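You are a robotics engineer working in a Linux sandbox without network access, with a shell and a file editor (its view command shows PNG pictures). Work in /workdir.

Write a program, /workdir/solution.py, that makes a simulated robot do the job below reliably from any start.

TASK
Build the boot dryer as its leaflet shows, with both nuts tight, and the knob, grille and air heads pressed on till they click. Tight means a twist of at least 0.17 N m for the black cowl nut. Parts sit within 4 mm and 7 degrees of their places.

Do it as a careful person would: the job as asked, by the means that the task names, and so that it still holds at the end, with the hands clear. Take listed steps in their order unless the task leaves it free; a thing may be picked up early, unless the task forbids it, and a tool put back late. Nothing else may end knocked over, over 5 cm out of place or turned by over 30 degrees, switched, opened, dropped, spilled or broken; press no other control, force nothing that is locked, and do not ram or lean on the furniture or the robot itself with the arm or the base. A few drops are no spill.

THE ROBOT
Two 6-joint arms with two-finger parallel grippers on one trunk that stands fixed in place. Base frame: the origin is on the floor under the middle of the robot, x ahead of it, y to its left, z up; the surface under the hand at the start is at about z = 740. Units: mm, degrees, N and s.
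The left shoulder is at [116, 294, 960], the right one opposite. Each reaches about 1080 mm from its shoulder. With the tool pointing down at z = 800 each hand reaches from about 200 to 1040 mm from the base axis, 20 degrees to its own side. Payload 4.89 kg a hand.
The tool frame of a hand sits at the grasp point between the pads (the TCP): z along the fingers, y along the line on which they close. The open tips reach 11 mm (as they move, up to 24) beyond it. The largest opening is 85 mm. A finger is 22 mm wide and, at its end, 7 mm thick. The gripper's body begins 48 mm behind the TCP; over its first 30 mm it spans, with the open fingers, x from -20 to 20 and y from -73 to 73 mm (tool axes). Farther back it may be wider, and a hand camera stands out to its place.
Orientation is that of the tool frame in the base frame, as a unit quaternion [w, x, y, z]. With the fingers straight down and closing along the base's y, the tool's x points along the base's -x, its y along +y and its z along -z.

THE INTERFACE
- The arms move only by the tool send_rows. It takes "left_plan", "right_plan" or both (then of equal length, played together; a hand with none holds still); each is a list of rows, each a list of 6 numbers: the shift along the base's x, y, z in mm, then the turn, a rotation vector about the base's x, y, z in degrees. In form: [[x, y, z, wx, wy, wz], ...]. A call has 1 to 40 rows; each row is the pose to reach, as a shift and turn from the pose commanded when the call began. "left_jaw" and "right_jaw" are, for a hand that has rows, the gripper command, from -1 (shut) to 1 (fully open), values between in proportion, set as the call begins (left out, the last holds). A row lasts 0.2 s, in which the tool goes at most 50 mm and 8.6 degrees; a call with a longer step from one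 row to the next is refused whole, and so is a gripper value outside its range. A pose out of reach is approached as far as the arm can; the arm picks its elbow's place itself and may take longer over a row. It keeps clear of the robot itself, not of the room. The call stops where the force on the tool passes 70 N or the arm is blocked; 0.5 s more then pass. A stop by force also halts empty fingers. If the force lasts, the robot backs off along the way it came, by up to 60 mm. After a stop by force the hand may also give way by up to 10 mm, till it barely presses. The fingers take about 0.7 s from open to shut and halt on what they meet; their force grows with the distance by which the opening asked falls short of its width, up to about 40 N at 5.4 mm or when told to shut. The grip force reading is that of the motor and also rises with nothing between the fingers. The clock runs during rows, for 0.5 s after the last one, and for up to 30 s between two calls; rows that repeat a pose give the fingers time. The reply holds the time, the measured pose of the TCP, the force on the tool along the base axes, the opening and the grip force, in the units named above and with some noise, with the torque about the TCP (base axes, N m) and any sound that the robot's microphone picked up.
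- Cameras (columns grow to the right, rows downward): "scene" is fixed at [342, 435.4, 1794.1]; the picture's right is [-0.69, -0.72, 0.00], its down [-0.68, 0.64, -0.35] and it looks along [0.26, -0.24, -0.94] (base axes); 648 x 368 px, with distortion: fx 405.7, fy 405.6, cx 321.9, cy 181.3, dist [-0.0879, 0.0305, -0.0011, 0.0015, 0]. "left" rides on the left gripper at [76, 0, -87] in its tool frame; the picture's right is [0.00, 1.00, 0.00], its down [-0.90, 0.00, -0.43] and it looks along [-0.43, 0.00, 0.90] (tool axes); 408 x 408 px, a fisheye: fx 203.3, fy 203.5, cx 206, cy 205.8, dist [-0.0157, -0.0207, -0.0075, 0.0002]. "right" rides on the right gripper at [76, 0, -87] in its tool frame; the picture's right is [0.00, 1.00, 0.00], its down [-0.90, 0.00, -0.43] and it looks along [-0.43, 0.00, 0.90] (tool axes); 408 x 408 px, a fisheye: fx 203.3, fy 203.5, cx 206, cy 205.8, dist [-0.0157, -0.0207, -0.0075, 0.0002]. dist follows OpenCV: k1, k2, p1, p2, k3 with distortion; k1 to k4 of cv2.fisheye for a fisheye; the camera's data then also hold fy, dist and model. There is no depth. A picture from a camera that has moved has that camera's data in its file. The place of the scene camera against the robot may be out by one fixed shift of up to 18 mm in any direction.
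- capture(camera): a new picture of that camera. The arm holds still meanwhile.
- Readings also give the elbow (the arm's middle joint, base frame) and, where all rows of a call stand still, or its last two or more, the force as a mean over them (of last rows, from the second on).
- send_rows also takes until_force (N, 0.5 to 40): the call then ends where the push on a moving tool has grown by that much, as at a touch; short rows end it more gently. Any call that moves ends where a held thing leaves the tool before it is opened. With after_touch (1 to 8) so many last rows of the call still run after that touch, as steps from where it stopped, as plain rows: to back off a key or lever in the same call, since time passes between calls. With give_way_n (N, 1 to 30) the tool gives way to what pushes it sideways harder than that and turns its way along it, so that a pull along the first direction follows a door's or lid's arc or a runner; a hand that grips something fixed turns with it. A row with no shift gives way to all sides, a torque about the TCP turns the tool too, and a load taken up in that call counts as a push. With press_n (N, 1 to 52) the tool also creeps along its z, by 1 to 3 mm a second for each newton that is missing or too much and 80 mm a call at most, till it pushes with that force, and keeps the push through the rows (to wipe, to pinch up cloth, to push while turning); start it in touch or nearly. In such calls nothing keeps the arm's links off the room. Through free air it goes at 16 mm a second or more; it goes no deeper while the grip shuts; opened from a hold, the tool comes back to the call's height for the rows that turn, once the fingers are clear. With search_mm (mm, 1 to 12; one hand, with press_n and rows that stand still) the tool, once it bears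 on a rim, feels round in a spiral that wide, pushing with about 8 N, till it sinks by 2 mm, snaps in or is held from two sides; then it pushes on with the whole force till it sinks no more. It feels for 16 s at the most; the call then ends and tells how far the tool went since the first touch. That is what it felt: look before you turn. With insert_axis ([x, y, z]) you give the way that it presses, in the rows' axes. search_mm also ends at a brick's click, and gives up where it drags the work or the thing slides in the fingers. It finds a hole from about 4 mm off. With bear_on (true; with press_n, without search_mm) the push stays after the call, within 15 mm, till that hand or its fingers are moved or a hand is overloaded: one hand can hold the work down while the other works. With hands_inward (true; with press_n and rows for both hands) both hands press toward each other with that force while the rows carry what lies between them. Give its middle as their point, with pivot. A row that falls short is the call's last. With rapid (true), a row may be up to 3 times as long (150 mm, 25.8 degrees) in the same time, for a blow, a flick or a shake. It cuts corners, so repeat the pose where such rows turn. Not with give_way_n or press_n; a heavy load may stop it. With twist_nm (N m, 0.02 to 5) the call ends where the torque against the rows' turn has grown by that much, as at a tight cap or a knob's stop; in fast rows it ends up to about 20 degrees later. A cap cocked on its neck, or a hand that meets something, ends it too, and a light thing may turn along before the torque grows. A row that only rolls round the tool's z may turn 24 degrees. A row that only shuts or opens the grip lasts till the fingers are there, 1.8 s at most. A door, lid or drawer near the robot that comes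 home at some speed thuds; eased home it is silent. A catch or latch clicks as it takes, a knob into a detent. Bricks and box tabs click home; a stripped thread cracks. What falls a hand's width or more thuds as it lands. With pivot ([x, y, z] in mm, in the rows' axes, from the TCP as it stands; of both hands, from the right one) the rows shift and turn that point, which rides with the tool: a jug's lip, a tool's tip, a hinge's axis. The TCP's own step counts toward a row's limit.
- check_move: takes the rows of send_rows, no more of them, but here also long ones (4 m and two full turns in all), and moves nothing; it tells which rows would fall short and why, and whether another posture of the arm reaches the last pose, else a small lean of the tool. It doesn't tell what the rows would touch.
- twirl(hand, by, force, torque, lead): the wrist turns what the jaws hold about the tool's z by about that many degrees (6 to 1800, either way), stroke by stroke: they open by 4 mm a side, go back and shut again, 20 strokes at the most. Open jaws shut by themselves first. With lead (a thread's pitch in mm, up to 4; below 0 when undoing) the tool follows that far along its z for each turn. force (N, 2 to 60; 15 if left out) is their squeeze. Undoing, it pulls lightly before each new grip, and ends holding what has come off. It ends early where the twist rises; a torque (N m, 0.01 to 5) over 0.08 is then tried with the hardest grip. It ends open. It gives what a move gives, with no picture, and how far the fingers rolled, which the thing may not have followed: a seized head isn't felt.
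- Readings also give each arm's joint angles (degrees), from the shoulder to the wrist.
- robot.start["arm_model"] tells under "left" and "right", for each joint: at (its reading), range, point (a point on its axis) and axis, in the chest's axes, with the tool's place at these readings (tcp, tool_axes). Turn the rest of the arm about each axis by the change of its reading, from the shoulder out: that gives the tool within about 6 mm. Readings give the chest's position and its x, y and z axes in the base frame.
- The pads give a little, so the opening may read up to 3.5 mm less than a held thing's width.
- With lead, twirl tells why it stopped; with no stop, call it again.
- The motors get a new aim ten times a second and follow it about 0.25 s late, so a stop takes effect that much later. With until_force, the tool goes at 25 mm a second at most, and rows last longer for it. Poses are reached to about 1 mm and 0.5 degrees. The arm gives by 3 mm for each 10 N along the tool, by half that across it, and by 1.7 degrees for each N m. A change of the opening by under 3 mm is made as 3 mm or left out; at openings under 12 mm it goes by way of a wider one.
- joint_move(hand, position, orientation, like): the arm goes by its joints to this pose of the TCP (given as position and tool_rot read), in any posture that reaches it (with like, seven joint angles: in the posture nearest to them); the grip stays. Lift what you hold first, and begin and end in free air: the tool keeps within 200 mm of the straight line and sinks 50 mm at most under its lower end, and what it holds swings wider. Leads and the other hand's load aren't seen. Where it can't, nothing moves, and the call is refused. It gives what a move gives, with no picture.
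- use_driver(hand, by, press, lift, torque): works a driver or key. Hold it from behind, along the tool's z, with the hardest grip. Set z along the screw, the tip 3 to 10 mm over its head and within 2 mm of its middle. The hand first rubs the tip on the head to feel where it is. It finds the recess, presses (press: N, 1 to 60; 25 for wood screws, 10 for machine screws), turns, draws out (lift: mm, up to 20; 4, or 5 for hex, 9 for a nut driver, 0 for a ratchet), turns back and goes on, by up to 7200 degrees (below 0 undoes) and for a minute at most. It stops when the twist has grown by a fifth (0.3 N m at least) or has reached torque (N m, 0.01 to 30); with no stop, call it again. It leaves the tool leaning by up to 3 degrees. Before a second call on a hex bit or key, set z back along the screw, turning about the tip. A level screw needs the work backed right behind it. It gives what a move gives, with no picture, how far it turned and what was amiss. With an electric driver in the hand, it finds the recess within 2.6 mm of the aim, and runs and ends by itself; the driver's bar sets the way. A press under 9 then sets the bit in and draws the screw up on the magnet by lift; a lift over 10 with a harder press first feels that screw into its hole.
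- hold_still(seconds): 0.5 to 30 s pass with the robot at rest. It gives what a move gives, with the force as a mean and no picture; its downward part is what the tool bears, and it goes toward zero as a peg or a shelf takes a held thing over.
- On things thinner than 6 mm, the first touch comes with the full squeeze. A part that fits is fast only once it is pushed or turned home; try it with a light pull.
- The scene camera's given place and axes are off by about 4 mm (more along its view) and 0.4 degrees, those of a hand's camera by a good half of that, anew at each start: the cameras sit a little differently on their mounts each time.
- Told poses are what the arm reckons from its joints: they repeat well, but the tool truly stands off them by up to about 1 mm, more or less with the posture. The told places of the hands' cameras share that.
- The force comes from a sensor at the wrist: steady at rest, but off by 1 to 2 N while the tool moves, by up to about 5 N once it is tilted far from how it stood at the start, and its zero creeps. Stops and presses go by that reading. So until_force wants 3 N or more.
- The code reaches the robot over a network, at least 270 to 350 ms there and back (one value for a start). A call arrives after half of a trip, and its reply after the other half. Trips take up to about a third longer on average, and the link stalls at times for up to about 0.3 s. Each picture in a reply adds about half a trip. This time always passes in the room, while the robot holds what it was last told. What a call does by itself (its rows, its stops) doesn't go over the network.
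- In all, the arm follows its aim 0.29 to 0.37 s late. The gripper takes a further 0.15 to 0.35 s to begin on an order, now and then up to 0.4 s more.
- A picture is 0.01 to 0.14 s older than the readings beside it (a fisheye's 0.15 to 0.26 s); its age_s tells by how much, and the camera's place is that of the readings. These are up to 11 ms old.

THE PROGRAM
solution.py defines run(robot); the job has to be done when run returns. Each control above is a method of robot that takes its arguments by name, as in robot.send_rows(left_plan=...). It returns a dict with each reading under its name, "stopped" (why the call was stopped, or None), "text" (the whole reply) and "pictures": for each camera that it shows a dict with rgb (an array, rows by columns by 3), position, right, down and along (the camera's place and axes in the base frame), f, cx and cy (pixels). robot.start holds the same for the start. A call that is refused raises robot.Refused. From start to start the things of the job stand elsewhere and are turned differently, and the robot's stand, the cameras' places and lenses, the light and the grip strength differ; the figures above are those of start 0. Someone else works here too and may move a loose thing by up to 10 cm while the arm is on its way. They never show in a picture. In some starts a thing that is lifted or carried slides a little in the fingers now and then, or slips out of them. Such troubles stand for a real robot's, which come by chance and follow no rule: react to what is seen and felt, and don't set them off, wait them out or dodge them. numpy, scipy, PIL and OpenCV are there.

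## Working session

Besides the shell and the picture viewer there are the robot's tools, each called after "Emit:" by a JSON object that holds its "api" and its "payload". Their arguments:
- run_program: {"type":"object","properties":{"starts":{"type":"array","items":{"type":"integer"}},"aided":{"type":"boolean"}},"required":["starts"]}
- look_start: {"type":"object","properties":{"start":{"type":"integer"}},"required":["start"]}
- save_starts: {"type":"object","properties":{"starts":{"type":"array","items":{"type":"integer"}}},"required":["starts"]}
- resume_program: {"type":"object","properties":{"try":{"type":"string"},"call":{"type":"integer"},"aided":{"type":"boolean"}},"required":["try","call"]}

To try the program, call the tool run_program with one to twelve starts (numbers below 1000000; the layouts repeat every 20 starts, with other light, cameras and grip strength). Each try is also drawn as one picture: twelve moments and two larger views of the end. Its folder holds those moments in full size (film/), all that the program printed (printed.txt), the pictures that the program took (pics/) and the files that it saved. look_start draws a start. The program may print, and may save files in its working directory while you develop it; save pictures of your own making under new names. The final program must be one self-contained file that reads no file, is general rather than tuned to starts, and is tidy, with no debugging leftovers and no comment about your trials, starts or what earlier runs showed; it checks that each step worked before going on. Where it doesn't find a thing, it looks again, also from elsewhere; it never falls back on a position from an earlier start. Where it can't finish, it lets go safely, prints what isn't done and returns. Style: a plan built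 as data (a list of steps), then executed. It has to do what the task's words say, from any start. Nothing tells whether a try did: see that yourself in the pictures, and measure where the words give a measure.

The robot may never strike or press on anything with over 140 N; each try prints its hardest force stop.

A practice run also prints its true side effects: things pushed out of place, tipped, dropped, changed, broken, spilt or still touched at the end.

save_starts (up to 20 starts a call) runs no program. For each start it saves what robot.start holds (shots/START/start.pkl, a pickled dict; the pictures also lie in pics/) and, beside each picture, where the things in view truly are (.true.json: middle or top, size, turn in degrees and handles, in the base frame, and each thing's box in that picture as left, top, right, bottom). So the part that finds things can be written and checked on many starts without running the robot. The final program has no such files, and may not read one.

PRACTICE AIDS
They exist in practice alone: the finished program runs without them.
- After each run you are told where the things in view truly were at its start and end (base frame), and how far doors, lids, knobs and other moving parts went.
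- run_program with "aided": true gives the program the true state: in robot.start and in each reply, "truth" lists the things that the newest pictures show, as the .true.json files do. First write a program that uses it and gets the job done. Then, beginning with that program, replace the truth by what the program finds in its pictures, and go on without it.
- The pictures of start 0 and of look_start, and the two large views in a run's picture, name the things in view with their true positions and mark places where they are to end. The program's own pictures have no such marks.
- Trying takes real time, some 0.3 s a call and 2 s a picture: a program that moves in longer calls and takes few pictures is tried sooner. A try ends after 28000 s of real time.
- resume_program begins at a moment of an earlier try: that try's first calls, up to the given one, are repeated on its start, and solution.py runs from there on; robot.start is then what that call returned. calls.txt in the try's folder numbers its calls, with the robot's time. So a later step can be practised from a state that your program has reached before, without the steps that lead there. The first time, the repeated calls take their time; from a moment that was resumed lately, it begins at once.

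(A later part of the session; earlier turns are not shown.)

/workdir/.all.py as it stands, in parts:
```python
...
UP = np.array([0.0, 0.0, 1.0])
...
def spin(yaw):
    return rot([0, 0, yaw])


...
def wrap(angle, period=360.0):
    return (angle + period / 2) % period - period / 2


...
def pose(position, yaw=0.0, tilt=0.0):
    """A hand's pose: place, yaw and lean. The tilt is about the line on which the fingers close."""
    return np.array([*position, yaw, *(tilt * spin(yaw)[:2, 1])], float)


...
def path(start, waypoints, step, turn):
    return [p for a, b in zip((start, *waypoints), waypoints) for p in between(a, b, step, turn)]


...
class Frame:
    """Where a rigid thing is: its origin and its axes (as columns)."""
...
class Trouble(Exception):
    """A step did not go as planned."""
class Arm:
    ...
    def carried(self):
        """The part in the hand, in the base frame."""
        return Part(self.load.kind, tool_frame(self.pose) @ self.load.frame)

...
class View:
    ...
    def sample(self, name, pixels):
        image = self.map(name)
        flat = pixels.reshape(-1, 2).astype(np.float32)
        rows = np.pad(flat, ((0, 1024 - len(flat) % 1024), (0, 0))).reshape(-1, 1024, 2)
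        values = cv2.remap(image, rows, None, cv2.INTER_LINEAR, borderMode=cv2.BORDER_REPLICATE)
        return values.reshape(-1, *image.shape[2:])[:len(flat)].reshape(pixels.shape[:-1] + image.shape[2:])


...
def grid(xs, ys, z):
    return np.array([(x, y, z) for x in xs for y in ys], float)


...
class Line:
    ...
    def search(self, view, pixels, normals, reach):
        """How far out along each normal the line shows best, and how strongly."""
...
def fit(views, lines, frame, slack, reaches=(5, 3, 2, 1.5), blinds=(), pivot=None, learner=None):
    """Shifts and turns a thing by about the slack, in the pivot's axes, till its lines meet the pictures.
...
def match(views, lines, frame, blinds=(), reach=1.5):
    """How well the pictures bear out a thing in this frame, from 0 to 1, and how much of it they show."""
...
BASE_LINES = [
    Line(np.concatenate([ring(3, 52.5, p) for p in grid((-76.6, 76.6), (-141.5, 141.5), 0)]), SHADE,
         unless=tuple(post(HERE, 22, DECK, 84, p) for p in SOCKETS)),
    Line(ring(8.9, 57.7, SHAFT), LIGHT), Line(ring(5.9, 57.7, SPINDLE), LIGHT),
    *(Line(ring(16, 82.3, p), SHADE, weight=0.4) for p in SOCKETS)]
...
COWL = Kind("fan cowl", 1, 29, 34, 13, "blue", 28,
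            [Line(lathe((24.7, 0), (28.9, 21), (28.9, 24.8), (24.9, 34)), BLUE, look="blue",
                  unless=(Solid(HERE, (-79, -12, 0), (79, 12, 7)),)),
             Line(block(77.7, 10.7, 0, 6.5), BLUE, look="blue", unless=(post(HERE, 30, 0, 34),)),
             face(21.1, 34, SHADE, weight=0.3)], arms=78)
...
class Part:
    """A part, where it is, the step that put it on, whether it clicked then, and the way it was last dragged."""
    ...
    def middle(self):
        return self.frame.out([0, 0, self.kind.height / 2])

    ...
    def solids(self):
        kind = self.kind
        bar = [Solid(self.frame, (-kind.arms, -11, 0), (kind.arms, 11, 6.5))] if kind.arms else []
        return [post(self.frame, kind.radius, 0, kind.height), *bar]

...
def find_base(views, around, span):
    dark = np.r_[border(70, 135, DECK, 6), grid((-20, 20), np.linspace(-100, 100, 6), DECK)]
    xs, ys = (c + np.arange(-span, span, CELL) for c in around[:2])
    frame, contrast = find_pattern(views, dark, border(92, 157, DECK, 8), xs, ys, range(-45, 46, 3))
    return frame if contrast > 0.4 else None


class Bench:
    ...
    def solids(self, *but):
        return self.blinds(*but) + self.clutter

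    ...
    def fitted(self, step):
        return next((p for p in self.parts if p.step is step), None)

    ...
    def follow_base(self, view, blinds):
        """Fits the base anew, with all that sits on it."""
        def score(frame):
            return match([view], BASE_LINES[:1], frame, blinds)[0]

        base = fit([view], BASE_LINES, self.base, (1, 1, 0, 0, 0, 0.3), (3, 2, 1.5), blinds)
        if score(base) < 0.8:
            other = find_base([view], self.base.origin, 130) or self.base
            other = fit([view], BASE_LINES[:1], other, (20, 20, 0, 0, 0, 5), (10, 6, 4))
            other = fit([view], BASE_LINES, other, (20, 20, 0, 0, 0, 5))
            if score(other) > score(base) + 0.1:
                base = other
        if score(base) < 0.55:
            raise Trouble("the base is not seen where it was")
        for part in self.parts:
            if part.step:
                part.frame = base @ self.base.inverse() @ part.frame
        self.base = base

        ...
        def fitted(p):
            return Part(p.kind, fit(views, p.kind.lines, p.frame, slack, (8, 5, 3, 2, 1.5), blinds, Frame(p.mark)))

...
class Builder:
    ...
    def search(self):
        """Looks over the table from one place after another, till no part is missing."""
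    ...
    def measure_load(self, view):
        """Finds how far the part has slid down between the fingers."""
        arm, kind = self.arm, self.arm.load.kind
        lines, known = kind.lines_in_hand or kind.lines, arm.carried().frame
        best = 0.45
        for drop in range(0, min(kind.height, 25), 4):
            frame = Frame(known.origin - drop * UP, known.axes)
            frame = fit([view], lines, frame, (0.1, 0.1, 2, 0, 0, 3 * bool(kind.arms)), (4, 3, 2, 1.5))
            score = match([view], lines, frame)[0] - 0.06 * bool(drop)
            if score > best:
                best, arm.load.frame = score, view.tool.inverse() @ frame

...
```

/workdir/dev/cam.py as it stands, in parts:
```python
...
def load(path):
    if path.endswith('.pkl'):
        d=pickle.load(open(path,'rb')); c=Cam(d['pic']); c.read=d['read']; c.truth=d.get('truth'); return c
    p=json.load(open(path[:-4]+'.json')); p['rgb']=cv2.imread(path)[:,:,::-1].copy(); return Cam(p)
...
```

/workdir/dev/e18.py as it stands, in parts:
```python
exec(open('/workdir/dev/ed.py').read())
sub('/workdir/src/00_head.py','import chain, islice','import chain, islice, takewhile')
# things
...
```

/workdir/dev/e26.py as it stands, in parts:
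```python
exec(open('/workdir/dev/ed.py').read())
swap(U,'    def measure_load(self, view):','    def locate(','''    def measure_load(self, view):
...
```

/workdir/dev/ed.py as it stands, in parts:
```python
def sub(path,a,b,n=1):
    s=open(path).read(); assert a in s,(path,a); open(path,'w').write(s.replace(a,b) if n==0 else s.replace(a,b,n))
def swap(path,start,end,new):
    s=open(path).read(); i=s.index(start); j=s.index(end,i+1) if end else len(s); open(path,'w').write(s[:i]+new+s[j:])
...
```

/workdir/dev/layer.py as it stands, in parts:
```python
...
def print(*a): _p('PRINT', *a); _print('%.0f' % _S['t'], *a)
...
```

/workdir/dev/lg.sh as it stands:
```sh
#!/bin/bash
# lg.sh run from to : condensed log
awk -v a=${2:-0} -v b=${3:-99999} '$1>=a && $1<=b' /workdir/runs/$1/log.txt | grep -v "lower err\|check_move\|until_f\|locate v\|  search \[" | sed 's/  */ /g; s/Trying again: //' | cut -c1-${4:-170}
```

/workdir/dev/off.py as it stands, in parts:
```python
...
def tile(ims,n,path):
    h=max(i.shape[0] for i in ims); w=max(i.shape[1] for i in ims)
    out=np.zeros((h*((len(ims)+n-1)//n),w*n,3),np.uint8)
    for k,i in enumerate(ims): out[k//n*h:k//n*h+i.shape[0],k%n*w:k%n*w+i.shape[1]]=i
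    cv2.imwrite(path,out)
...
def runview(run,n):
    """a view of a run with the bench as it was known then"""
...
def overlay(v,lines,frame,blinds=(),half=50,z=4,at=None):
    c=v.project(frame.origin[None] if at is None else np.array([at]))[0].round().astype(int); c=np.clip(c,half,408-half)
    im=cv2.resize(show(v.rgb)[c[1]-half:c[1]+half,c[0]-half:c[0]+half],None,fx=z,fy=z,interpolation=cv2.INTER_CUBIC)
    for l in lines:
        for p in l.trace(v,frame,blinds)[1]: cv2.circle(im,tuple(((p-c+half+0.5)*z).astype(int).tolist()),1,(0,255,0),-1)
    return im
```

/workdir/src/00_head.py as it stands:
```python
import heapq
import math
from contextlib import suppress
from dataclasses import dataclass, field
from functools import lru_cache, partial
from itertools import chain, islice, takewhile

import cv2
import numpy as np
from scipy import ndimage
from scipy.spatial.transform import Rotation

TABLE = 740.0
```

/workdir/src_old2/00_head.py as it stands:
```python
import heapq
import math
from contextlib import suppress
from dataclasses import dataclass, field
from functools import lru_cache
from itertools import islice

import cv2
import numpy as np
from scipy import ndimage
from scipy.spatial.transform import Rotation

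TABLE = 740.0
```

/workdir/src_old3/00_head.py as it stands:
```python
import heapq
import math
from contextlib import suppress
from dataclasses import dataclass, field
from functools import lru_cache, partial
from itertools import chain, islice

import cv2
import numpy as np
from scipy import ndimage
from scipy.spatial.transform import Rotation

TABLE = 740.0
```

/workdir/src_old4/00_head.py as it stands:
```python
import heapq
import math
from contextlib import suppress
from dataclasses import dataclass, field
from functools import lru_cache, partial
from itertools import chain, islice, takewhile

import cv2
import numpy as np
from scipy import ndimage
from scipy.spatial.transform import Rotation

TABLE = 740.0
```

```bash
cd /workdir && dev/lg.sh 026_start173 660 900 220
```

```text
 662 #199 pick True cedar cartridge [324.5 380.7 761. ] tilt 0 hand [324.3 381. 795.5 -74.7 -0.1 -0.1] gap 19.9 true [-0.5 1.3 0. ] t0
 667 #202 load v42 slid [ 0. 0. -0.] turn [-0. 0. 0.] m 0.62 true [-0.8 1.5 0.4] t0
 678 #208 inspect v43 cedar cartridge score 0.77 h 0.5 true [-0.4 1.2 0.1] t0
 678 #208 STEP 8 cedar cartridge
 692 #216 pick True cedar cartridge [297. 34.6 761. ] tilt 0 hand [296.7 34.4 796. -75.2 0.2 -0.1] gap 19.5 true [-1. 1.4 0. ] t0
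 695 #218 z 929.1 F [-0.1, 0.1, -0.1] Mz -0.01 gap 0.0 | stopped in row 8 (left hand): the held thing left the tool | thud 
 695 #218 PRINT the cedar cartridge slipped out of the fingers.
 704 #224 suspect v46 cedar cartridge [262.6 45.2 750. ] axis [-98. 21. 0.] m 0.74 true [ 0.4 0.8 -0. ] t90
 730 #238 FOUND v49 cedar cartridge [263.4 46.9 750. ] axis [-96. 29. 0.] tilt 90 m 0.72 true [-0.4 -0.9 -0. ] t90
 730 #238 searched []
 730 #238 STEP 8 cedar cartridge
 745 #246 pick True cedar cartridge [292.8 82. 761. ] tilt 0 hand [292.9 81.3 796.3 104.7 0.2 -0.1] gap 19.9 true [ 0.2 -1. 0. ] t0
 749 #249 load v52 slid [-0. -0. -0.5] turn [-0. -0. 0.] m 0.95 true [ 0. -0.8 0.1] t0
 760 #255 inspect v53 cedar cartridge score 0.96 h 1.6 true [-0.5 0.1 0.1] t0
 760 #255 STEP 9 cedar cartridge
 776 #265 pick True cedar cartridge [293.6 488.1 761. ] tilt 0 hand [297.2 489.6 797.9 29.8 -7. 12.9] gap 19.9 true [-1.6 -1.1 0. ] t2
 780 #268 load v56 slid [ 0.3 0. -1. ] turn [-0. 0. -0.] m 0.96 true [-1.2 -0.7 -0.7] t1
 792 #274 inspect v57 cedar cartridge score 0.93 h 0.1 true [-0.8 -0.6 0.1] t0
 792 #274 STEP 10 cedar cartridge
 792 #276 PRINT there is no free way.
 796 #278 STEP 10 cedar cartridge
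 810 #287 pick True cedar cartridge [264.4 46.2 750. ] tilt 90 hand [236.1 54.8 769.3 -17.2 -6.6 -21.5] gap 19.5 true [-1.4 -0.2 -0. ] t90
 810 #287 put down cedar cartridge
 813 #290 load v60 slid [-0.4 0. -1. ] turn [0. 0. 0.] m 0.93 true [-1.6 0. -1. ] t90
 821 #294 laid [359.6 -84. 750. ] slope 90 hand [331.1 -76.4 839. -14.9 -5.6 -21.8]
 821 #296 PRINT there is no free way.
 825 #298 STEP 10 cedar cartridge
 838 #306 pick True cedar cartridge [360.3 -83.7 750. ] tilt 90 hand [327.1 -74.3 768.5 -16. -10.3 -36.3] gap 19.5 true [-1.3 0.7 -0. ] t89
 838 #306 put down cedar cartridge
 842 #309 load v63 slid [-1. 0. 0.8] turn [-0. 0. 0.] m 0.60 true [ 0.4 -0.5 3.4] t1
 851 #313 laid [360.6 -84.5 761. ] slope 0 hand [373.5 -97.4 864. -44.9 36.8 36.9]
 864 #321 pick True cedar cartridge [361.9 -85.1 761. ] tilt 0 hand [362.4 -84.6 795.9 -44.8 0. -0.5] gap 19.5 true [-0.9 1.1 -0. ] t2
 869 #324 load v66 slid [-0. -0. -0.6] turn [-0. -0. -0.] m 0.76 true [-1.6 0.4 -0.3] t2
 880 #330 inspect v67 cedar cartridge score 0.82 h 1.3 true [-0.7 -0.4 0.1] t0
 880 #330 STEP 11 short air tube
 894 #338 pick True short air tube [697. 450.5 785. ] tilt 0 hand [697.6 450.4 825.4 -44.9 -0. -0.1] gap 29.6 true [-1. 1.5 0. ] t0
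 898 #341 load v70 slid [ 0. 0. -0.1] turn [0. 0. 0.] m 0.60 true [-1.2 0.9 0.3] t0
```

```bash
cd /workdir && cat > dev/t82.py <<'EOF'
exec(open('/workdir/dev/off.py').read())
import re
ims=[]
for d in sorted(glob.glob('/workdir/runs/02[456]_start*')):
    run=os.path.basename(d); step=None
    for l in open(d+'/log.txt'):
        m=re.search(r'STEP (\d+)',l)
        if m: step=int(m.group(1))
        m=re.search(r'load v(\d+)',l)
        if not m or step!=2: continue
        v=runview(run,int(m.group(1))); arm=v.arm; kind=COWL
        known=arm.carried().frame
        frame=fit([v],kind.lines,known,(0.1,0.1,2,0,0,3),(4,3,2,1.5))
        t=[t for t in v.truth if t['name']=='fan cowl']
        if not t: continue
        t=t[0]
        if not ims: print(t); 
        ty=t.get('turn',t.get('yaw'))
        c=Part(kind,frame).middle
        print(run,v.n,'known yaw err %.1f fit yaw err %.1f'%(wrap(known.yaw-ty,180),wrap(frame.yaw-ty,180)),'pos',(c-t['centre']).round(1),'m %.2f'%match([v],kind.lines,frame)[0],'hand yaw - cowl %.0f'%wrap(arm.pose[3]-ty,180), 'base yaw %.1f'%v.bench.base.yaw)
        if not ims or run.endswith('176'): ims.append(overlay(v,kind.lines,frame,half=150,z=2.5))
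tile(ims,3,'/workdir/pics/t82.png')
EOF
time python dev/t82.py
```

```text
{'name': 'fan cowl', 'centre': [634.0, 184.0, 884.0], 'size': [156.0, 58.0, 34.0], 'yaw': 90.0, 'tilt': 1, 'foot_top_z': [866.0, 901.0]}
024_start140 19 known yaw err -0.3 fit yaw err -0.2 pos [-0.   0.9 -1.1] m 0.83 hand yaw - cowl -0 base yaw -0.1
024_start142 19 known yaw err -0.2 fit yaw err -0.5 pos [ 0.3  0.1 -0. ] m 0.75 hand yaw - cowl -60 base yaw -0.1
024_start143 19 known yaw err -0.6 fit yaw err -0.4 pos [ 0.9 -0.4  0.3] m 0.83 hand yaw - cowl -60 base yaw -0.3
024_start145 25 known yaw err 0.1 fit yaw err -0.4 pos [-0.7  0.  -0.6] m 0.89 hand yaw - cowl 0 base yaw -0.1
024_start147 19 known yaw err -0.1 fit yaw err -0.1 pos [0.9 0.4 0.6] m 0.87 hand yaw - cowl -45 base yaw -0.2
024_start148 19 known yaw err 0.0 fit yaw err -1.4 pos [0.9 2.2 0.1] m 0.51 hand yaw - cowl 0 base yaw 0.1
024_start149 19 known yaw err -0.2 fit yaw err -0.6 pos [ 0.1 -0.3  0.6] m 0.90 hand yaw - cowl -0 base yaw -0.1
024_start151 19 known yaw err -0.1 fit yaw err -0.1 pos [-0.6  0.7  0.7] m 0.80 hand yaw - cowl 45 base yaw -0.1
024_start152 25 known yaw err 0.2 fit yaw err -1.1 pos [0.2 0.  1.2] m 0.70 hand yaw - cowl 0 base yaw -0.0
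024_start154 19 known yaw err 0.2 fit yaw err -0.0 pos [ 0.3 -2.1  1.5] m 0.60 hand yaw - cowl 0 base yaw -0.1
024_start155 19 known yaw err -0.0 fit yaw err -0.2 pos [ 0.   0.2 -0.5] m 0.88 hand yaw - cowl 0 base yaw -0.0
024_start156 19 known yaw err -0.3 fit yaw err -0.7 pos [ 0.2  1.3 -0.2] m 0.89 hand yaw - cowl -1 base yaw -0.1
025_start154 19 known yaw err 0.0 fit yaw err -0.7 pos [ 0.2 -1.8  2.1] m 0.63 hand yaw - cowl 0 base yaw -0.1
025_start157 19 known yaw err -0.3 fit yaw err -0.5 pos [-0.6 -0.7 -0.1] m 0.90 hand yaw - cowl -46 base yaw -0.1
025_start158 19 known yaw err -0.3 fit yaw err -0.8 pos [-0.3  1.   1.4] m 0.80 hand yaw - cowl 45 base yaw -0.1
025_start159 25 known yaw err 0.0 fit yaw err -0.4 pos [-0.  -0.6  1.1] m 0.74 hand yaw - cowl 30 base yaw -0.1
025_start160 19 known yaw err -0.1 fit yaw err -0.7 pos [-0.   0.6 -0.5] m 0.75 hand yaw - cowl -0 base yaw -0.1
025_start161 19 known yaw err -0.3 fit yaw err 0.3 pos [0.3 0.7 1.1] m 0.83 hand yaw - cowl -31 base yaw -0.1
025_start162 19 known yaw err 0.1 fit yaw err 0.0 pos [ 0.1 -0.6 -0.4] m 0.72 hand yaw - cowl -60 base yaw -0.2
025_start163 24 known yaw err 0.0 fit yaw err -0.1 pos [ 0.6 -0.2 -1.3] m 0.67 hand yaw - cowl -60 base yaw -0.2
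025_start164 19 known yaw err -0.2 fit yaw err -0.5 pos [1.1 0.8 0.9] m 0.92 hand yaw - cowl -0 base yaw -0.2
025_start165 19 known yaw err -0.1 fit yaw err 0.2 pos [ 0.6  0.7 -0.1] m 0.93 hand yaw - cowl 0 base yaw -0.1
025_start166 19 known yaw err 0.1 fit yaw err -0.8 pos [-0.2  0.8 -0.1] m 0.77 hand yaw - cowl -0 base yaw -0.1
025_start168 19 known yaw err 0.2 fit yaw err -0.4 pos [-0.   0.6 -0.5] m 0.87 hand yaw - cowl 0 base yaw -0.0
026_start167 19 known yaw err -0.1 fit yaw err 0.1 pos [1.2 0.6 0.4] m 0.95 hand yaw - cowl -45 base yaw -0.1
026_start169 19 known yaw err -0.3 fit yaw err -0.6 pos [ 0.2 -0.1  0.6] m 0.87 hand yaw - cowl -0 base yaw -0.2
026_start170 22 known yaw err -0.4 fit yaw err -1.2 pos [0.3 0.8 1. ] m 0.75 hand yaw - cowl -0 base yaw -0.2
026_start171 19 known yaw err 0.1 fit yaw err -0.5 pos [-0.   0.2  0.1] m 0.80 hand yaw - cowl 45 base yaw -0.2
026_start172 25 known yaw err -0.2 fit yaw err -0.3 pos [ 0.   0.6 -0. ] m 0.92 hand yaw - cowl 0 base yaw -0.1
026_start173 19 known yaw err 0.2 fit yaw err 0.3 pos [-0.3  1.1  0.6] m 0.94 hand yaw - cowl 0 base yaw 0.0
026_start174 19 known yaw err -0.2 fit yaw err 0.1 pos [ 0.2 -1.9  0.2] m 0.64 hand yaw - cowl -0 base yaw -0.2
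026_start175 19 known yaw err -0.1 fit yaw err -0.2 pos [-0.  -0.7  0. ] m 0.95 hand yaw - cowl 0 base yaw -0.0
026_start176 19 known yaw err 5.6 fit yaw err 6.5 pos [-0.6  1.4 -0. ] m 0.65 hand yaw - cowl 6 base yaw -0.1
026_start176 20 known yaw err 6.3 fit yaw err 5.5 pos [-0.4  1.   0. ] m 0.65 hand yaw - cowl 6 base yaw -0.1
026_start176 21 known yaw err 8.8 fit yaw err 11.5 pos [-0.2  0.5 -0. ] m 0.50 hand yaw - cowl 9 base yaw -0.1
026_start176 28 known yaw err -0.2 fit yaw err -0.9 pos [-0.1  0.1  0.6] m 0.84 hand yaw - cowl -0 base yaw -0.1
026_start177 19 known yaw err -0.2 fit yaw err -0.2 pos [-0.2 -0.7  0.3] m 0.91 hand yaw - cowl -45 base yaw -0.2
026_start178 25 known yaw err -0.3 fit yaw err -0.9 pos [-1.  0.  1.] m 0.57 hand yaw - cowl 45 base yaw -0.2
026_start179 22 known yaw err -0.1 fit yaw err -1.0 pos [-0.2 -0.8  1.5] m 0.60 hand yaw - cowl -0 base yaw -0.1
real	0m4.159s
user	0m2.629s
sys	0m0.166s
```

View /workdir/pics/t82.png

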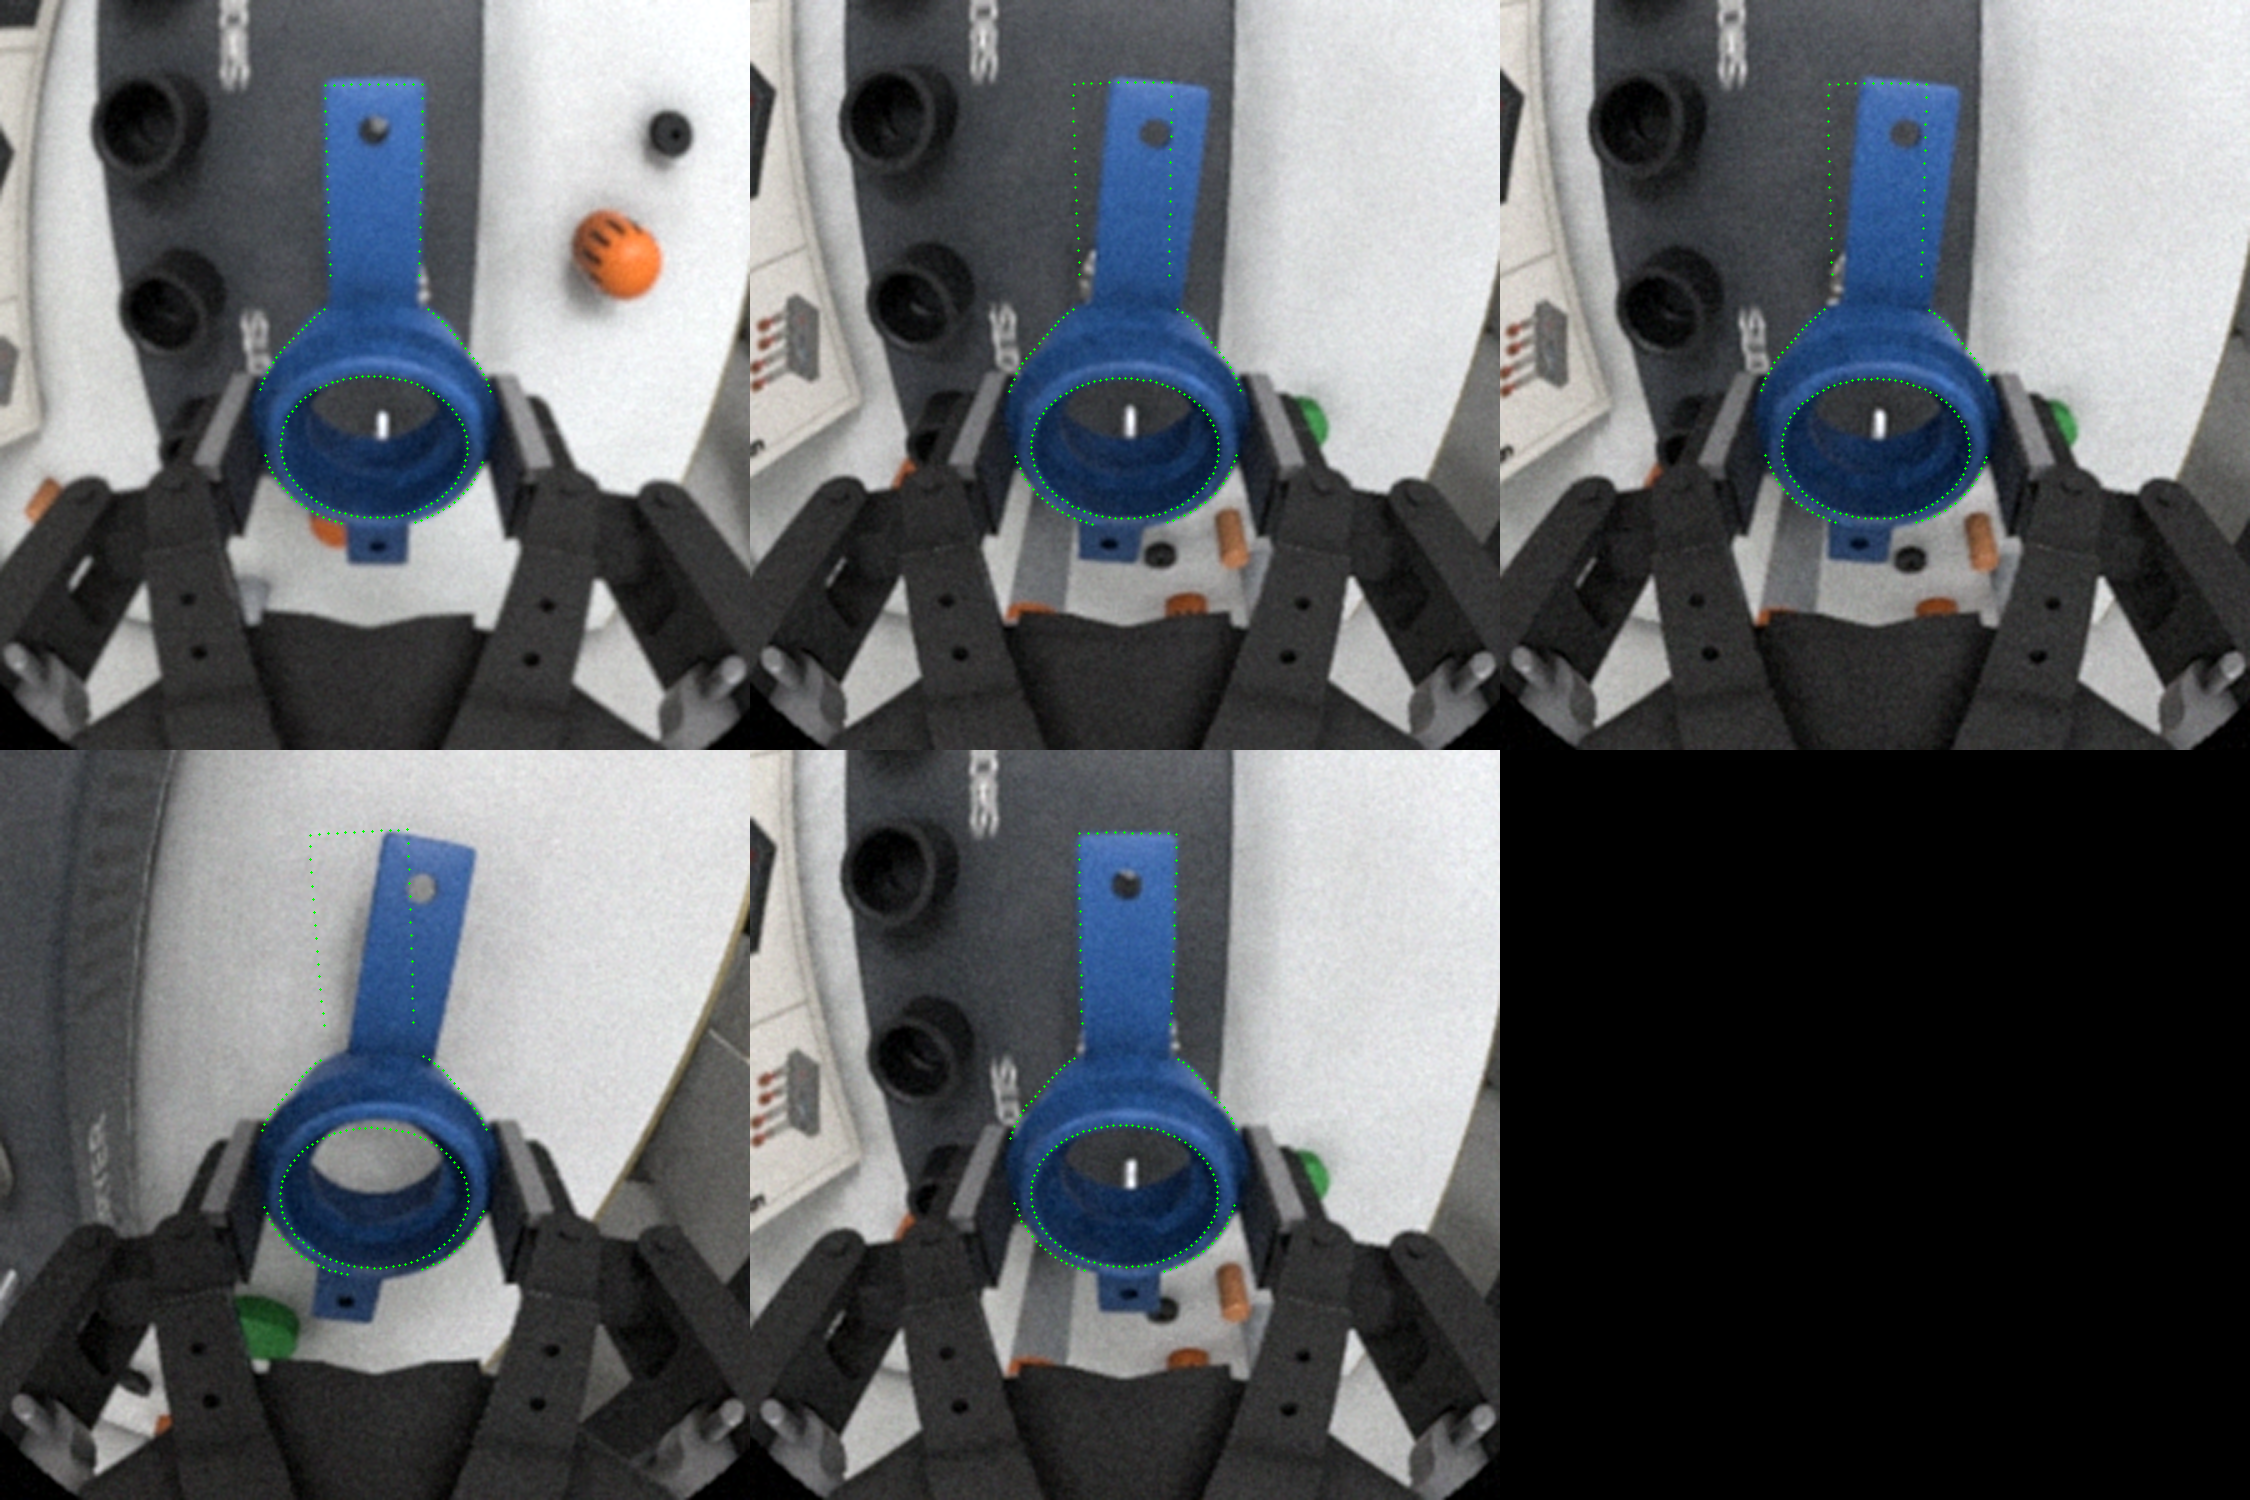

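```bash
cd /workdir && cat > dev/t83.py <<'EOF'
exec(open('/workdir/dev/off.py').read())
run='026_start176'; ims=[]
for n in range(0,22):
    v=runview(run,n)
    t=[t for t in v.truth or [] if t['name']=='fan cowl']
    p=[p for p in (v.bench.parts if v.bench else []) if p.kind is COWL]
    print(n,[(t['centre'],t['yaw'],t['tilt']) for t in t],[(p.middle.round(1),round(p.frame.yaw,1)) for p in p], v.arm.pose.round())
    if n in(17,18): ims.append(overlay(v,COWL.lines,p[0].frame,half=150,z=2.5))
tile(ims,2,'/workdir/pics/t83.png')
EOF
time python dev/t83.py
```

```text
0 [([369.0, 184.0, 757.0], 127.0, 0)] [] [ 482.  418. 1010.    0.    0.    0.]
1 [([369.0, 184.0, 757.0], 127.0, 0)] [] [ 632.  418. 1010.    0.    0.  -20.]
2 [([369.0, 184.0, 757.0], 127.0, 0)] [] [ 632.  198. 1011.    0.    0.  -20.]
3 [([369.0, 184.0, 757.0], 127.0, 0)] [] [ 632.   18. 1009.    0.    0.  -20.]
4 [([369.0, 184.0, 757.0], 127.0, 0)] [] [ 483.   -2. 1010.   -0.    0.   -0.]
5 [([369.0, 184.0, 757.0], 127.0, 0)] [] [ 482.  198. 1010.   -0.   -0.    0.]
6 [([369.0, 184.0, 757.0], 127.0, 0)] [] [552. 138. 950. -90.   0.   0.]
7 [([369.0, 184.0, 757.0], 127.0, 0)] [] [562. 198. 940.  -0.   0.  -0.]
8 [([369.0, 184.0, 757.0], 127.0, 0)] [] [552. 258. 951.  90.   0.   0.]
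9 [([369.0, 184.0, 757.0], 127.0, 0)] [(array([368.7, 183.4, 757. ]), 127.4)] [358. 544. 950.  90.   0.  -0.]
10 [([369.0, 184.0, 757.0], 127.0, 0)] [(array([368.7, 183.4, 757. ]), 127.4)] [359. 545. 828.  90.   0.  -0.]
11 [([369.0, 184.0, 757.0], 127.0, 0)] [(array([368.7, 183.4, 757. ]), 127.4)] [533.  88. 887.  90.   0.   0.]
12 [([369.0, 184.0, 757.0], 127.0, 0)] [(array([368.7, 183.4, 757. ]), 127.4)] [534.  88. 880.  90.   0.  -0.]
13 [([369.0, 184.0, 757.0], 127.0, 0)] [(array([368.7, 183.4, 757. ]), 127.4)] [393.  12. 930.  90.  -0.   0.]
14 [([369.0, 184.0, 757.0], 127.0, 0)] [(array([368.8, 183.4, 757. ]), 127.4)] [393.   9. 826.  90.  -0.   0.]
15 [([369.0, 184.0, 757.0], 127.0, 0)] [(array([368.8, 183.4, 757. ]), 127.4)] [534. 235. 892.  90.  -0.  -0.]
16 [([369.0, 184.0, 757.0], 127.0, 0)] [(array([368.8, 183.4, 757. ]), 127.4)] [534. 235. 875.  90.  -0.   0.]
17 [([369.0, 184.0, 757.0], 127.0, 0)] [(array([368.2, 183.8, 757. ]), 127.4)] [369. 184. 930. 127.   0.   0.]
18 [([369.0, 184.0, 757.0], 127.0, 0)] [(array([368.4, 183.8, 757. ]), 127.3)] [368. 183. 832. 127.  -0.  -0.]
19 [([534.0, 234.0, 884.0], 84.0, 1)] [] [533. 235. 898.  90.   0.  -0.]
20 [([534.0, 234.0, 884.0], 84.0, 1)] [] [534. 235. 898.  90.  -0.   0.]
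21 [([410.0, 203.0, 788.0], 96.0, 4)] [] [410. 203. 802. 105.   0.  -0.]
real	0m1.168s
user	0m0.995s
sys	0m0.077s
```

```bash
cd /workdir && cat > dev/t84.py <<'EOF'
exec(open('/workdir/dev/off.py').read())
import re
from itertools import product
R=[]
for d in sorted(glob.glob('/workdir/runs/02[3456]_start*')):
    run=os.path.basename(d); step=None
    for l in open(d+'/log.txt'):
        m=re.search(r'STEP (\d+)',l)
        if m: step=int(m.group(1))
        m=re.search(r'load v(\d+)',l)
        if not m or step!=2: continue
        v=runview(run,int(m.group(1))); arm=v.arm; kind=COWL
        if arm.load.kind is not COWL: continue
        known=arm.carried().frame
        t=[t for t in v.truth if t['name']=='fan cowl']
        if not t or known.tilt>10: continue
        t=t[0]; ty=t['yaw']; row=[wrap(known.yaw-ty,180)]
        t0=time.time()
        for sl in (0.1,1):
            best=(0.45,known)
            for drop,turn in product(range(0,25,4),range(-12,13,3)):
                f=fit([v],kind.lines,Frame(known.origin-drop*UP,known.axes@spin(turn)),(sl,sl,2,0,0,3),(4,3,2,1.5))
                s=match([v],kind.lines,f)[0]-0.06*bool(drop)
                if s>best[0]: best=(s,f)
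            row+=[wrap(best[1].yaw-ty,180),Part(kind,best[1]).middle[2]-t['centre'][2],best[0]]
        R.append(row); print(run,v.n,np.round(row,2),'%.1fs'%((time.time()-t0)/2))
R=np.array(R); print(np.median(R,0).round(2),R.std(0).round(2))
EOF
time python dev/t84.py | tail -70
```

```text
023_start140 38 [-0.55 -0.45 -0.6   0.84 -0.5   0.19  0.92] 1.2s
023_start141 19 [-0.26 -0.7   0.85  0.76 -0.46  0.42  0.78] 1.2s
023_start144 19 [-0.24 -0.24 -0.5   0.45 -0.43  0.99  0.91] 1.6s
023_start146 19 [-0.13 -0.88 -0.4   0.8  -0.22  0.04  0.93] 1.1s
023_start147 19 [-0.44 -0.18  0.24  0.91  0.01  0.43  0.91] 1.2s
023_start148 19 [ 0.1  -0.75 -0.28  0.73 -0.08  0.65  0.92] 1.1s
023_start150 31 [-0.04 -0.18 -0.03  0.83 -0.06 -0.4   0.85] 1.1s
023_start153 19 [ 0.23 -0.27  0.57  0.92  0.14  0.94  0.92] 1.8s
024_start140 19 [-0.26 -0.24 -1.15  0.83 -0.39 -0.21  0.92] 1.5s
024_start142 19 [-0.24 -0.53  0.01  0.75  0.07  0.56  0.93] 1.3s
024_start143 19 [-0.56 -0.32  0.31  0.84  0.02  0.3   0.89] 1.1s
024_start145 25 [ 0.08 -0.38 -0.57  0.89 -0.08 -0.33  0.91] 1.1s
024_start147 19 [-0.12 -0.07  0.57  0.87  0.3   0.8   0.92] 1.4s
024_start148 19 [ 0.05 -1.46  0.02  0.51 -0.16  0.99  0.91] 1.1s
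024_start149 19 [-0.22 -0.57  0.6   0.9  -0.24  0.87  0.9 ] 1.1s
024_start151 19 [-0.14 -0.14  0.74  0.8  -0.11  1.19  0.88] 1.1s
024_start152 25 [ 0.18 -1.11  1.12  0.71 -0.2   0.99  0.91] 1.1s
024_start154 19 [ 0.19 -0.03  1.49  0.6   0.4   1.68  0.62] 1.2s
024_start155 19 [-0.   -0.23 -0.55  0.88 -0.08 -0.01  0.9 ] 1.2s
024_start156 19 [-0.33 -0.7  -0.25  0.89 -0.17 -0.25  0.94] 1.1s
025_start154 19 [ 0.01 -0.65  2.2   0.63  0.    1.35  0.61] 1.1s
025_start157 19 [-0.29 -0.53 -0.11  0.9  -0.26  0.32  0.94] 1.1s
025_start158 19 [-0.32 -0.8   1.37  0.81 -0.78  1.77  0.82] 1.1s
025_start159 25 [ 0.02 -0.34  1.07  0.74 -0.03  0.66  0.75] 1.1s
025_start160 19 [-0.14 -0.72 -0.49  0.75 -0.08  0.19  0.91] 1.0s
025_start161 19 [-0.27  0.25  1.05  0.83  0.11  1.35  0.93] 1.1s
025_start162 19 [ 0.07  0.08 -0.46  0.72  0.45 -0.4   0.91] 1.1s
025_start163 24 [ 0.05 -0.06 -1.34  0.67  0.7  -0.78  0.88] 1.0s
025_start164 19 [-0.15 -0.48  0.92  0.93 -0.46  1.1   0.92] 1.1s
025_start165 19 [-0.1   0.14 -0.09  0.94  0.03  0.07  0.94] 1.1s
025_start166 19 [ 0.11 -0.79 -0.08  0.77  0.07 -0.02  0.92] 1.2s
025_start168 19 [ 0.21 -0.39 -0.53  0.87  0.1  -0.08  0.93] 1.1s
026_start167 19 [-0.14  0.22  0.38  0.95  0.12  0.48  0.95] 1.1s
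026_start169 19 [-0.3  -0.55  0.62  0.87 -0.36  0.32  0.91] 1.2s
026_start170 22 [-0.35 -1.16  0.99  0.76 -0.47  0.36  0.91] 1.1s
026_start171 19 [ 0.07 -0.48  0.13  0.8  -0.21 -0.14  0.81] 1.1s
026_start172 25 [-0.17 -0.32 -0.02  0.92 -0.25  0.47  0.93] 1.1s
026_start173 19 [0.17 0.3  0.65 0.95 0.23 0.97 0.94] 1.1s
026_start174 19 [-0.2   0.05  0.17  0.64  0.02  0.68  0.64] 1.1s
026_start175 19 [-0.14 -0.21  0.    0.95 -0.07  0.25  0.93] 1.1s
026_start176 19 [ 5.61  0.17 -0.04  0.88  0.41  0.39  0.91] 1.1s
026_start176 20 [6.31 0.1  0.08 0.86 0.22 0.64 0.91] 1.1s
026_start176 21 [ 8.82 -0.2   0.08  0.76  0.23 -0.3   0.83] 1.1s
026_start176 28 [-0.23 -0.88  0.62  0.85 -0.32  0.27  0.92] 1.1s
026_start177 19 [-0.23 -0.21  0.3   0.91 -0.04  0.11  0.95] 1.1s
026_start178 25 [-0.26 -0.84  0.97  0.57 -0.25 -0.12  0.83] 1.1s
026_start179 22 [-0.06 -0.98  1.45  0.6  -0.21  1.04  0.65] 1.2s
[-0.14 -0.34  0.13  0.83 -0.08  0.39  0.91] [1.76 0.4  0.71 0.12 0.28 0.57 0.09]
real	1m51.339s
user	1m44.767s
sys	0m0.212s
```

```bash
cd /workdir && cp -r src src_old5 && cat dev/ed.py && python - <<'EOF'
exec(open('/workdir/dev/ed.py').read())
sub(U,'''        """Finds how far the part has slid down between the fingers."""
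        arm, kind = self.arm, self.arm.load.kind
        lines, known = kind.lines_in_hand or kind.lines, arm.carried().frame
        best = 0.45
        for drop in range(0, min(kind.height, 25), 4):
            frame = Frame(known.origin - drop * UP, known.axes)
''','''        """Finds how far the part has slid down between the fingers, and how far one with arms has turned."""
        arm, kind = self.arm, self.arm.load.kind
        lines, known = kind.lines_in_hand or kind.lines, arm.carried().frame
        best = 0.45
        for drop, turn in product(range(0, min(kind.height, 25), 4), range(-15, 16, 3) if kind.arms else (0,)):
            frame = Frame(known.origin - drop * UP, spin(turn) @ known.axes)
''')
sub('/workdir/src/00_head.py','from itertools import chain, islice, takewhile','from itertools import chain, islice, product, takewhile')
sub(B,'''        def score(frame):
            return match([view], BASE_LINES[:1], frame, blinds)[0]

        base = fit([view], BASE_LINES, self.base, (1, 1, 0, 0, 0, 0.3), (3, 2, 1.5), blinds)
        if score(base) < 0.8:
''','''        def score(frame):
            return np.mean([match([view], lines, frame, blinds)[0] for lines in (BASE_LINES[:1], BASE_LINES)])

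        base = fit([view], BASE_LINES, self.base, (1, 1, 0, 0, 0, 0.3), (3, 2, 1.5), blinds)
        if score(base) < 0.7:
''')
sub(B,'''        if score(base) < 0.55:
            raise Trouble("the base is not seen where it was")''','''        if score(base) < 0.5:
            raise Trouble("the base is not seen where it was")''')
EOF
cat > dev/t85.py <<'EOF'
exec(open('/workdir/dev/off.py').read())
import re,random
random.seed(1)
rows=pickle.load(open('/workdir/dev/t81.pkl','rb'))
m=np.array([(r[3]+r[4])/2 for r in rows]); print(np.percentile(m,(0,1,5,25,50)).round(2),(m<0.7).mean())
sel=sorted(rows,key=lambda r:r[3]+r[4])[:25]+sorted(rows,key=lambda r:r[3])[:8]+[('026_start179',12,0)]
for r in sel:
    v=runview(r[0],r[1]); b=v.bench; o=b.base.origin.copy()
    blinds=[s for p in b.parts for s in p.solids()]+(v.arm.carried().solids() if v.arm.load else [])
    try: b.follow_base(v,blinds); d=math.dist(o,b.base.origin)
    except Trouble as t: d=str(t)
    if isinstance(d,str) or d>1: print(r[:3],d)
print('moved base')
bad=0
for r in random.sample(rows,80):
    v=runview(r[0],r[1]); b=v.bench; true=b.base
    sh=random.choice((3,6,10,15,30,60,95))*spin(random.uniform(0,360))[:,0]
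    b.base=Frame(true.origin+sh,true.axes)
    for p in b.parts:
        if p.step: p.frame=Frame(p.frame.origin+sh,p.frame.axes)
    blinds=[s for p in b.parts for s in p.solids()]+(v.arm.carried().solids() if v.arm.load else [])
    try: b.follow_base(v,blinds); d=math.dist(true.origin,b.base.origin)
    except Trouble as t: d=str(t)
    if isinstance(d,str) or d>1.2: print(r[:3],sh.round(),d); bad+=1
print(bad)
EOF
time python dev/t85.py
```

```text
def sub(path,a,b,n=1):
    s=open(path).read(); assert a in s,(path,a); open(path,'w').write(s.replace(a,b) if n==0 else s.replace(a,b,n))
def swap(path,start,end,new):
    s=open(path).read(); i=s.index(start); j=s.index(end,i+1) if end else len(s); open(path,'w').write(s[:i]+new+s[j:])
G,A,V,F,T,B,P,U,R=['/workdir/src/'+f for f in ('10_geometry.py','20_arm.py','30_view.py','40_fit.py','50_things.py','60_bench.py','70_planner.py','80_builder.py','90_plan.py')]
L='/workdir/dev/layer.py'
[0.49 0.68 0.7  0.78 0.89] 0.04371584699453552
('026_start179', 13, 0) the base is not seen where it was
('026_start179', 13, 0) the base is not seen where it was
moved base
('025_start157', 63, 13) [-4.  4.  0.] 1.6940903208365554
('025_start158', 51, 10) [-6. -0.  0.] the base is not seen where it was
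('025_start154', 68, 14) [ 26. -14.   0.] the base is not seen where it was
('026_start179', 87, 18) [ 3. 30.  0.] 29.893222875894274
('025_start166', 48, 9) [-84. -45.   0.] the base is not seen where it was
('026_start172', 45, 7) [-57. -18.   0.] the base is not seen where it was
('026_start176', 65, 11) [ 59. -74.   0.] 10.056504276533925
('025_start154', 15, 1) [-60.  -5.   0.] the base is not seen where it was
('026_start174', 67, 14) [-6. -1.  0.] 2.998339041736823
('026_start171', 80, 17) [-15.   1.   0.] the base is not seen where it was
('025_start158', 67, 14) [-9.  5.  0.] the base is not seen where it was
('025_start166', 31, 5) [10.  2.  0.] the base is not seen where it was
('026_start174', 47, 9) [54. 26.  0.] the base is not seen where it was
('026_start175', 52, 10) [ 0. 10.  0.] the base is not seen where it was
('025_start162', 31, 5) [-3. -5.  0.] the base is not seen where it was
('025_start162', 27, 4) [ -4. -14.   0.] the base is not seen where it was
('025_start161', 82, 17) [-1.  3.  0.] 1.220621980293214
('025_start163', 76, 15) [-0.  6.  0.] 5.228459991405334
('026_start175', 48, 9) [-54.  27.   0.] the base is not seen where it was
('025_start159', 34, 4) [-29.   9.   0.] the base is not seen where it was
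('026_start176', 11, 0) [-18. -24.   0.] the base is not seen where it was
21
real	0m14.653s
user	0m13.358s
sys	0m0.228s
```

```bash
cd /workdir && ls runs | wc -l; grep -l "base has been moved\|base is not seen where" runs/*/log.txt runs/*/printed.txt 2>/dev/null; cat > dev/t86.py <<'EOF'
import glob,pickle,re,os,numpy as np
# true base places seen in each run
for d in sorted(glob.glob('/workdir/runs/0[12]*_start*')):
    fs=sorted(glob.glob(d+'/v*.pkl'))
    if len(fs)<30: continue
    o=[]
    for f in (fs[10],fs[len(fs)//2],fs[-1]):
        x=pickle.load(open(f,'rb'))
        if x.get('base'): o.append(x['base'][0])
    if len(o)>1:
        s=np.ptp(np.array(o),0).max()
        if s>2.5: print(d,s.round(1))
x=pickle.load(open('/workdir/runs/026_start176/v000.pkl','rb')); print([t['name'] for t in x['truth']])
EOF
python dev/t86.py; python - <<'EOF'
import json,glob
for f in sorted(glob.glob('/workdir/shots/0/pics/*.true.json')):
    d=json.load(open(f)); print(f,[t['name'] for t in (d if isinstance(d,list) else d.get('things',d))])
EOF
```

```text
119
runs/026_start179/log.txt
runs/026_start179/printed.txt
/workdir/runs/018_start122 6.5
/workdir/runs/024_start154 6.9
/workdir/runs/026_start174 2.8
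['fan wheel', 'fan cowl', 'dust filter', 'cedar cartridge', 'long air tube', 'cedar cartridge', 'long air tube', 'cedar cartridge', 'short air tube', 'cedar cartridge', 'short air tube', 'fan grille', 'heat knob', 'black cowl nut', 'black cowl nut', 'air head']
/workdir/shots/0/pics/000_left.true.json ['fan wheel', 'fan cowl', 'dust filter', 'cedar cartridge', 'long air tube', 'cedar cartridge', 'long air tube', 'cedar cartridge', 'short air tube', 'cedar cartridge', 'short air tube', 'fan grille', 'heat knob', 'black cowl nut', 'black cowl nut', 'air head']
/workdir/shots/0/pics/000_right.true.json ['fan wheel', 'fan cowl', 'dust filter', 'cedar cartridge', 'long air tube', 'cedar cartridge', 'long air tube', 'cedar cartridge', 'short air tube', 'cedar cartridge', 'short air tube', 'fan grille', 'heat knob', 'black cowl nut', 'black cowl nut', 'air head']
/workdir/shots/0/pics/000_scene.true.json ['fan wheel', 'fan cowl', 'dust filter', 'cedar cartridge', 'long air tube', 'cedar cartridge', 'long air tube', 'cedar cartridge', 'short air tube', 'cedar cartridge', 'short air tube', 'fan grille', 'heat knob', 'black cowl nut', 'black cowl nut', 'air head']
```

```bash
cd /workdir && python - <<'EOF'
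import glob,pickle,numpy as np
for d in ('018_start122','024_start154','026_start174'):
    print(d); last=None
    for f in sorted(glob.glob(f'/workdir/runs/{d}/v*.pkl')):
        x=pickle.load(open(f,'rb'))
        if not x.get('base'): continue
        o=x['base'][0]
        if last is None or np.linalg.norm(o-last)>1.5:
            print('  ',f[-8:],o.round(1),[t['centre'] for t in x['truth'] if t['name']=='heat knob'],x['mount'].round(1))
        last=o
EOF
```

```text
018_start122
   v009.pkl [573.2 148.9 739.9] [[664.0, 352.0, 749.0]] [-0.8  0.8 -5.2 -0.1  0.1  0. ]
   v130.pkl [574.  156.  739.9] [] [-0.8  0.8 -5.2 -0.1  0.1  0. ]
024_start154
   v009.pkl [574.8 198.8 740.2] [[501.0, 483.0, 749.0]] [ 3.6  2.7 -3.4 -0.2 -0.   0.1]
   v063.pkl [568.4 199.4 740. ] [[524.0, 90.0, 806.0]] [ 3.6  2.7 -3.4 -0.2 -0.   0.1]
026_start174
   v009.pkl [574.  199.3 739.7] [[501.0, 483.0, 749.0]] [ 1.6  1.4  2.  -0.1 -0.1  0.2]
   v037.pkl [571.8 200.7 739.7] [[531.0, 90.0, 806.0]] [ 1.6  1.4  2.  -0.1 -0.1  0.2]
```

```bash
cd /workdir && python - <<'EOF'
exec(open('/workdir/dev/ed.py').read())
swap(B,'''        base = fit([view], BASE_LINES, self.base, (1, 1, 0, 0, 0, 0.3), (3, 2, 1.5), blinds)
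''','''        if score(base) < 0.5:''','''        def fitted(frame, shift):
            frame = fit([view], BASE_LINES[:1], frame @ Frame(shift), (20, 20, 0, 0, 0, 5), (10, 6, 4))
            return fit([view], BASE_LINES, frame, (20, 20, 0, 0, 0, 5))

        base = fit([view], BASE_LINES, self.base, (1, 1, 0, 0, 0, 0.3), (3, 2, 1.5), blinds)
        if score(base) < 0.7:
            rough = filter(None, (self.base, find_base([view], self.base.origin, 130)))
            other = max((fitted(f, shift) for f in rough for shift in grid((-14, 0, 14), (-14, 0, 14), 0)), key=score)
            if score(other) > score(base) + 0.1:
                base = other
''')
EOF
time python dev/t85.py
```

```text
[0.49 0.68 0.7  0.78 0.89] 0.04371584699453552
('026_start179', 13, 0) 21.036211203708202
('026_start179', 13, 0) 21.036211203708202
moved base
('025_start157', 63, 13) [-4.  4.  0.] 1.6940903208365554
('026_start172', 45, 7) [-57. -18.   0.] 37.63814666088993
('025_start154', 15, 1) [-60.  -5.   0.] the base is not seen where it was
('025_start161', 82, 17) [-1.  3.  0.] 1.220621980293214
('025_start163', 76, 15) [-0.  6.  0.] 5.228459991405334
('026_start176', 11, 0) [-18. -24.   0.] the base is not seen where it was
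6
real	1m7.465s
user	1m6.037s
sys	0m0.155s
```

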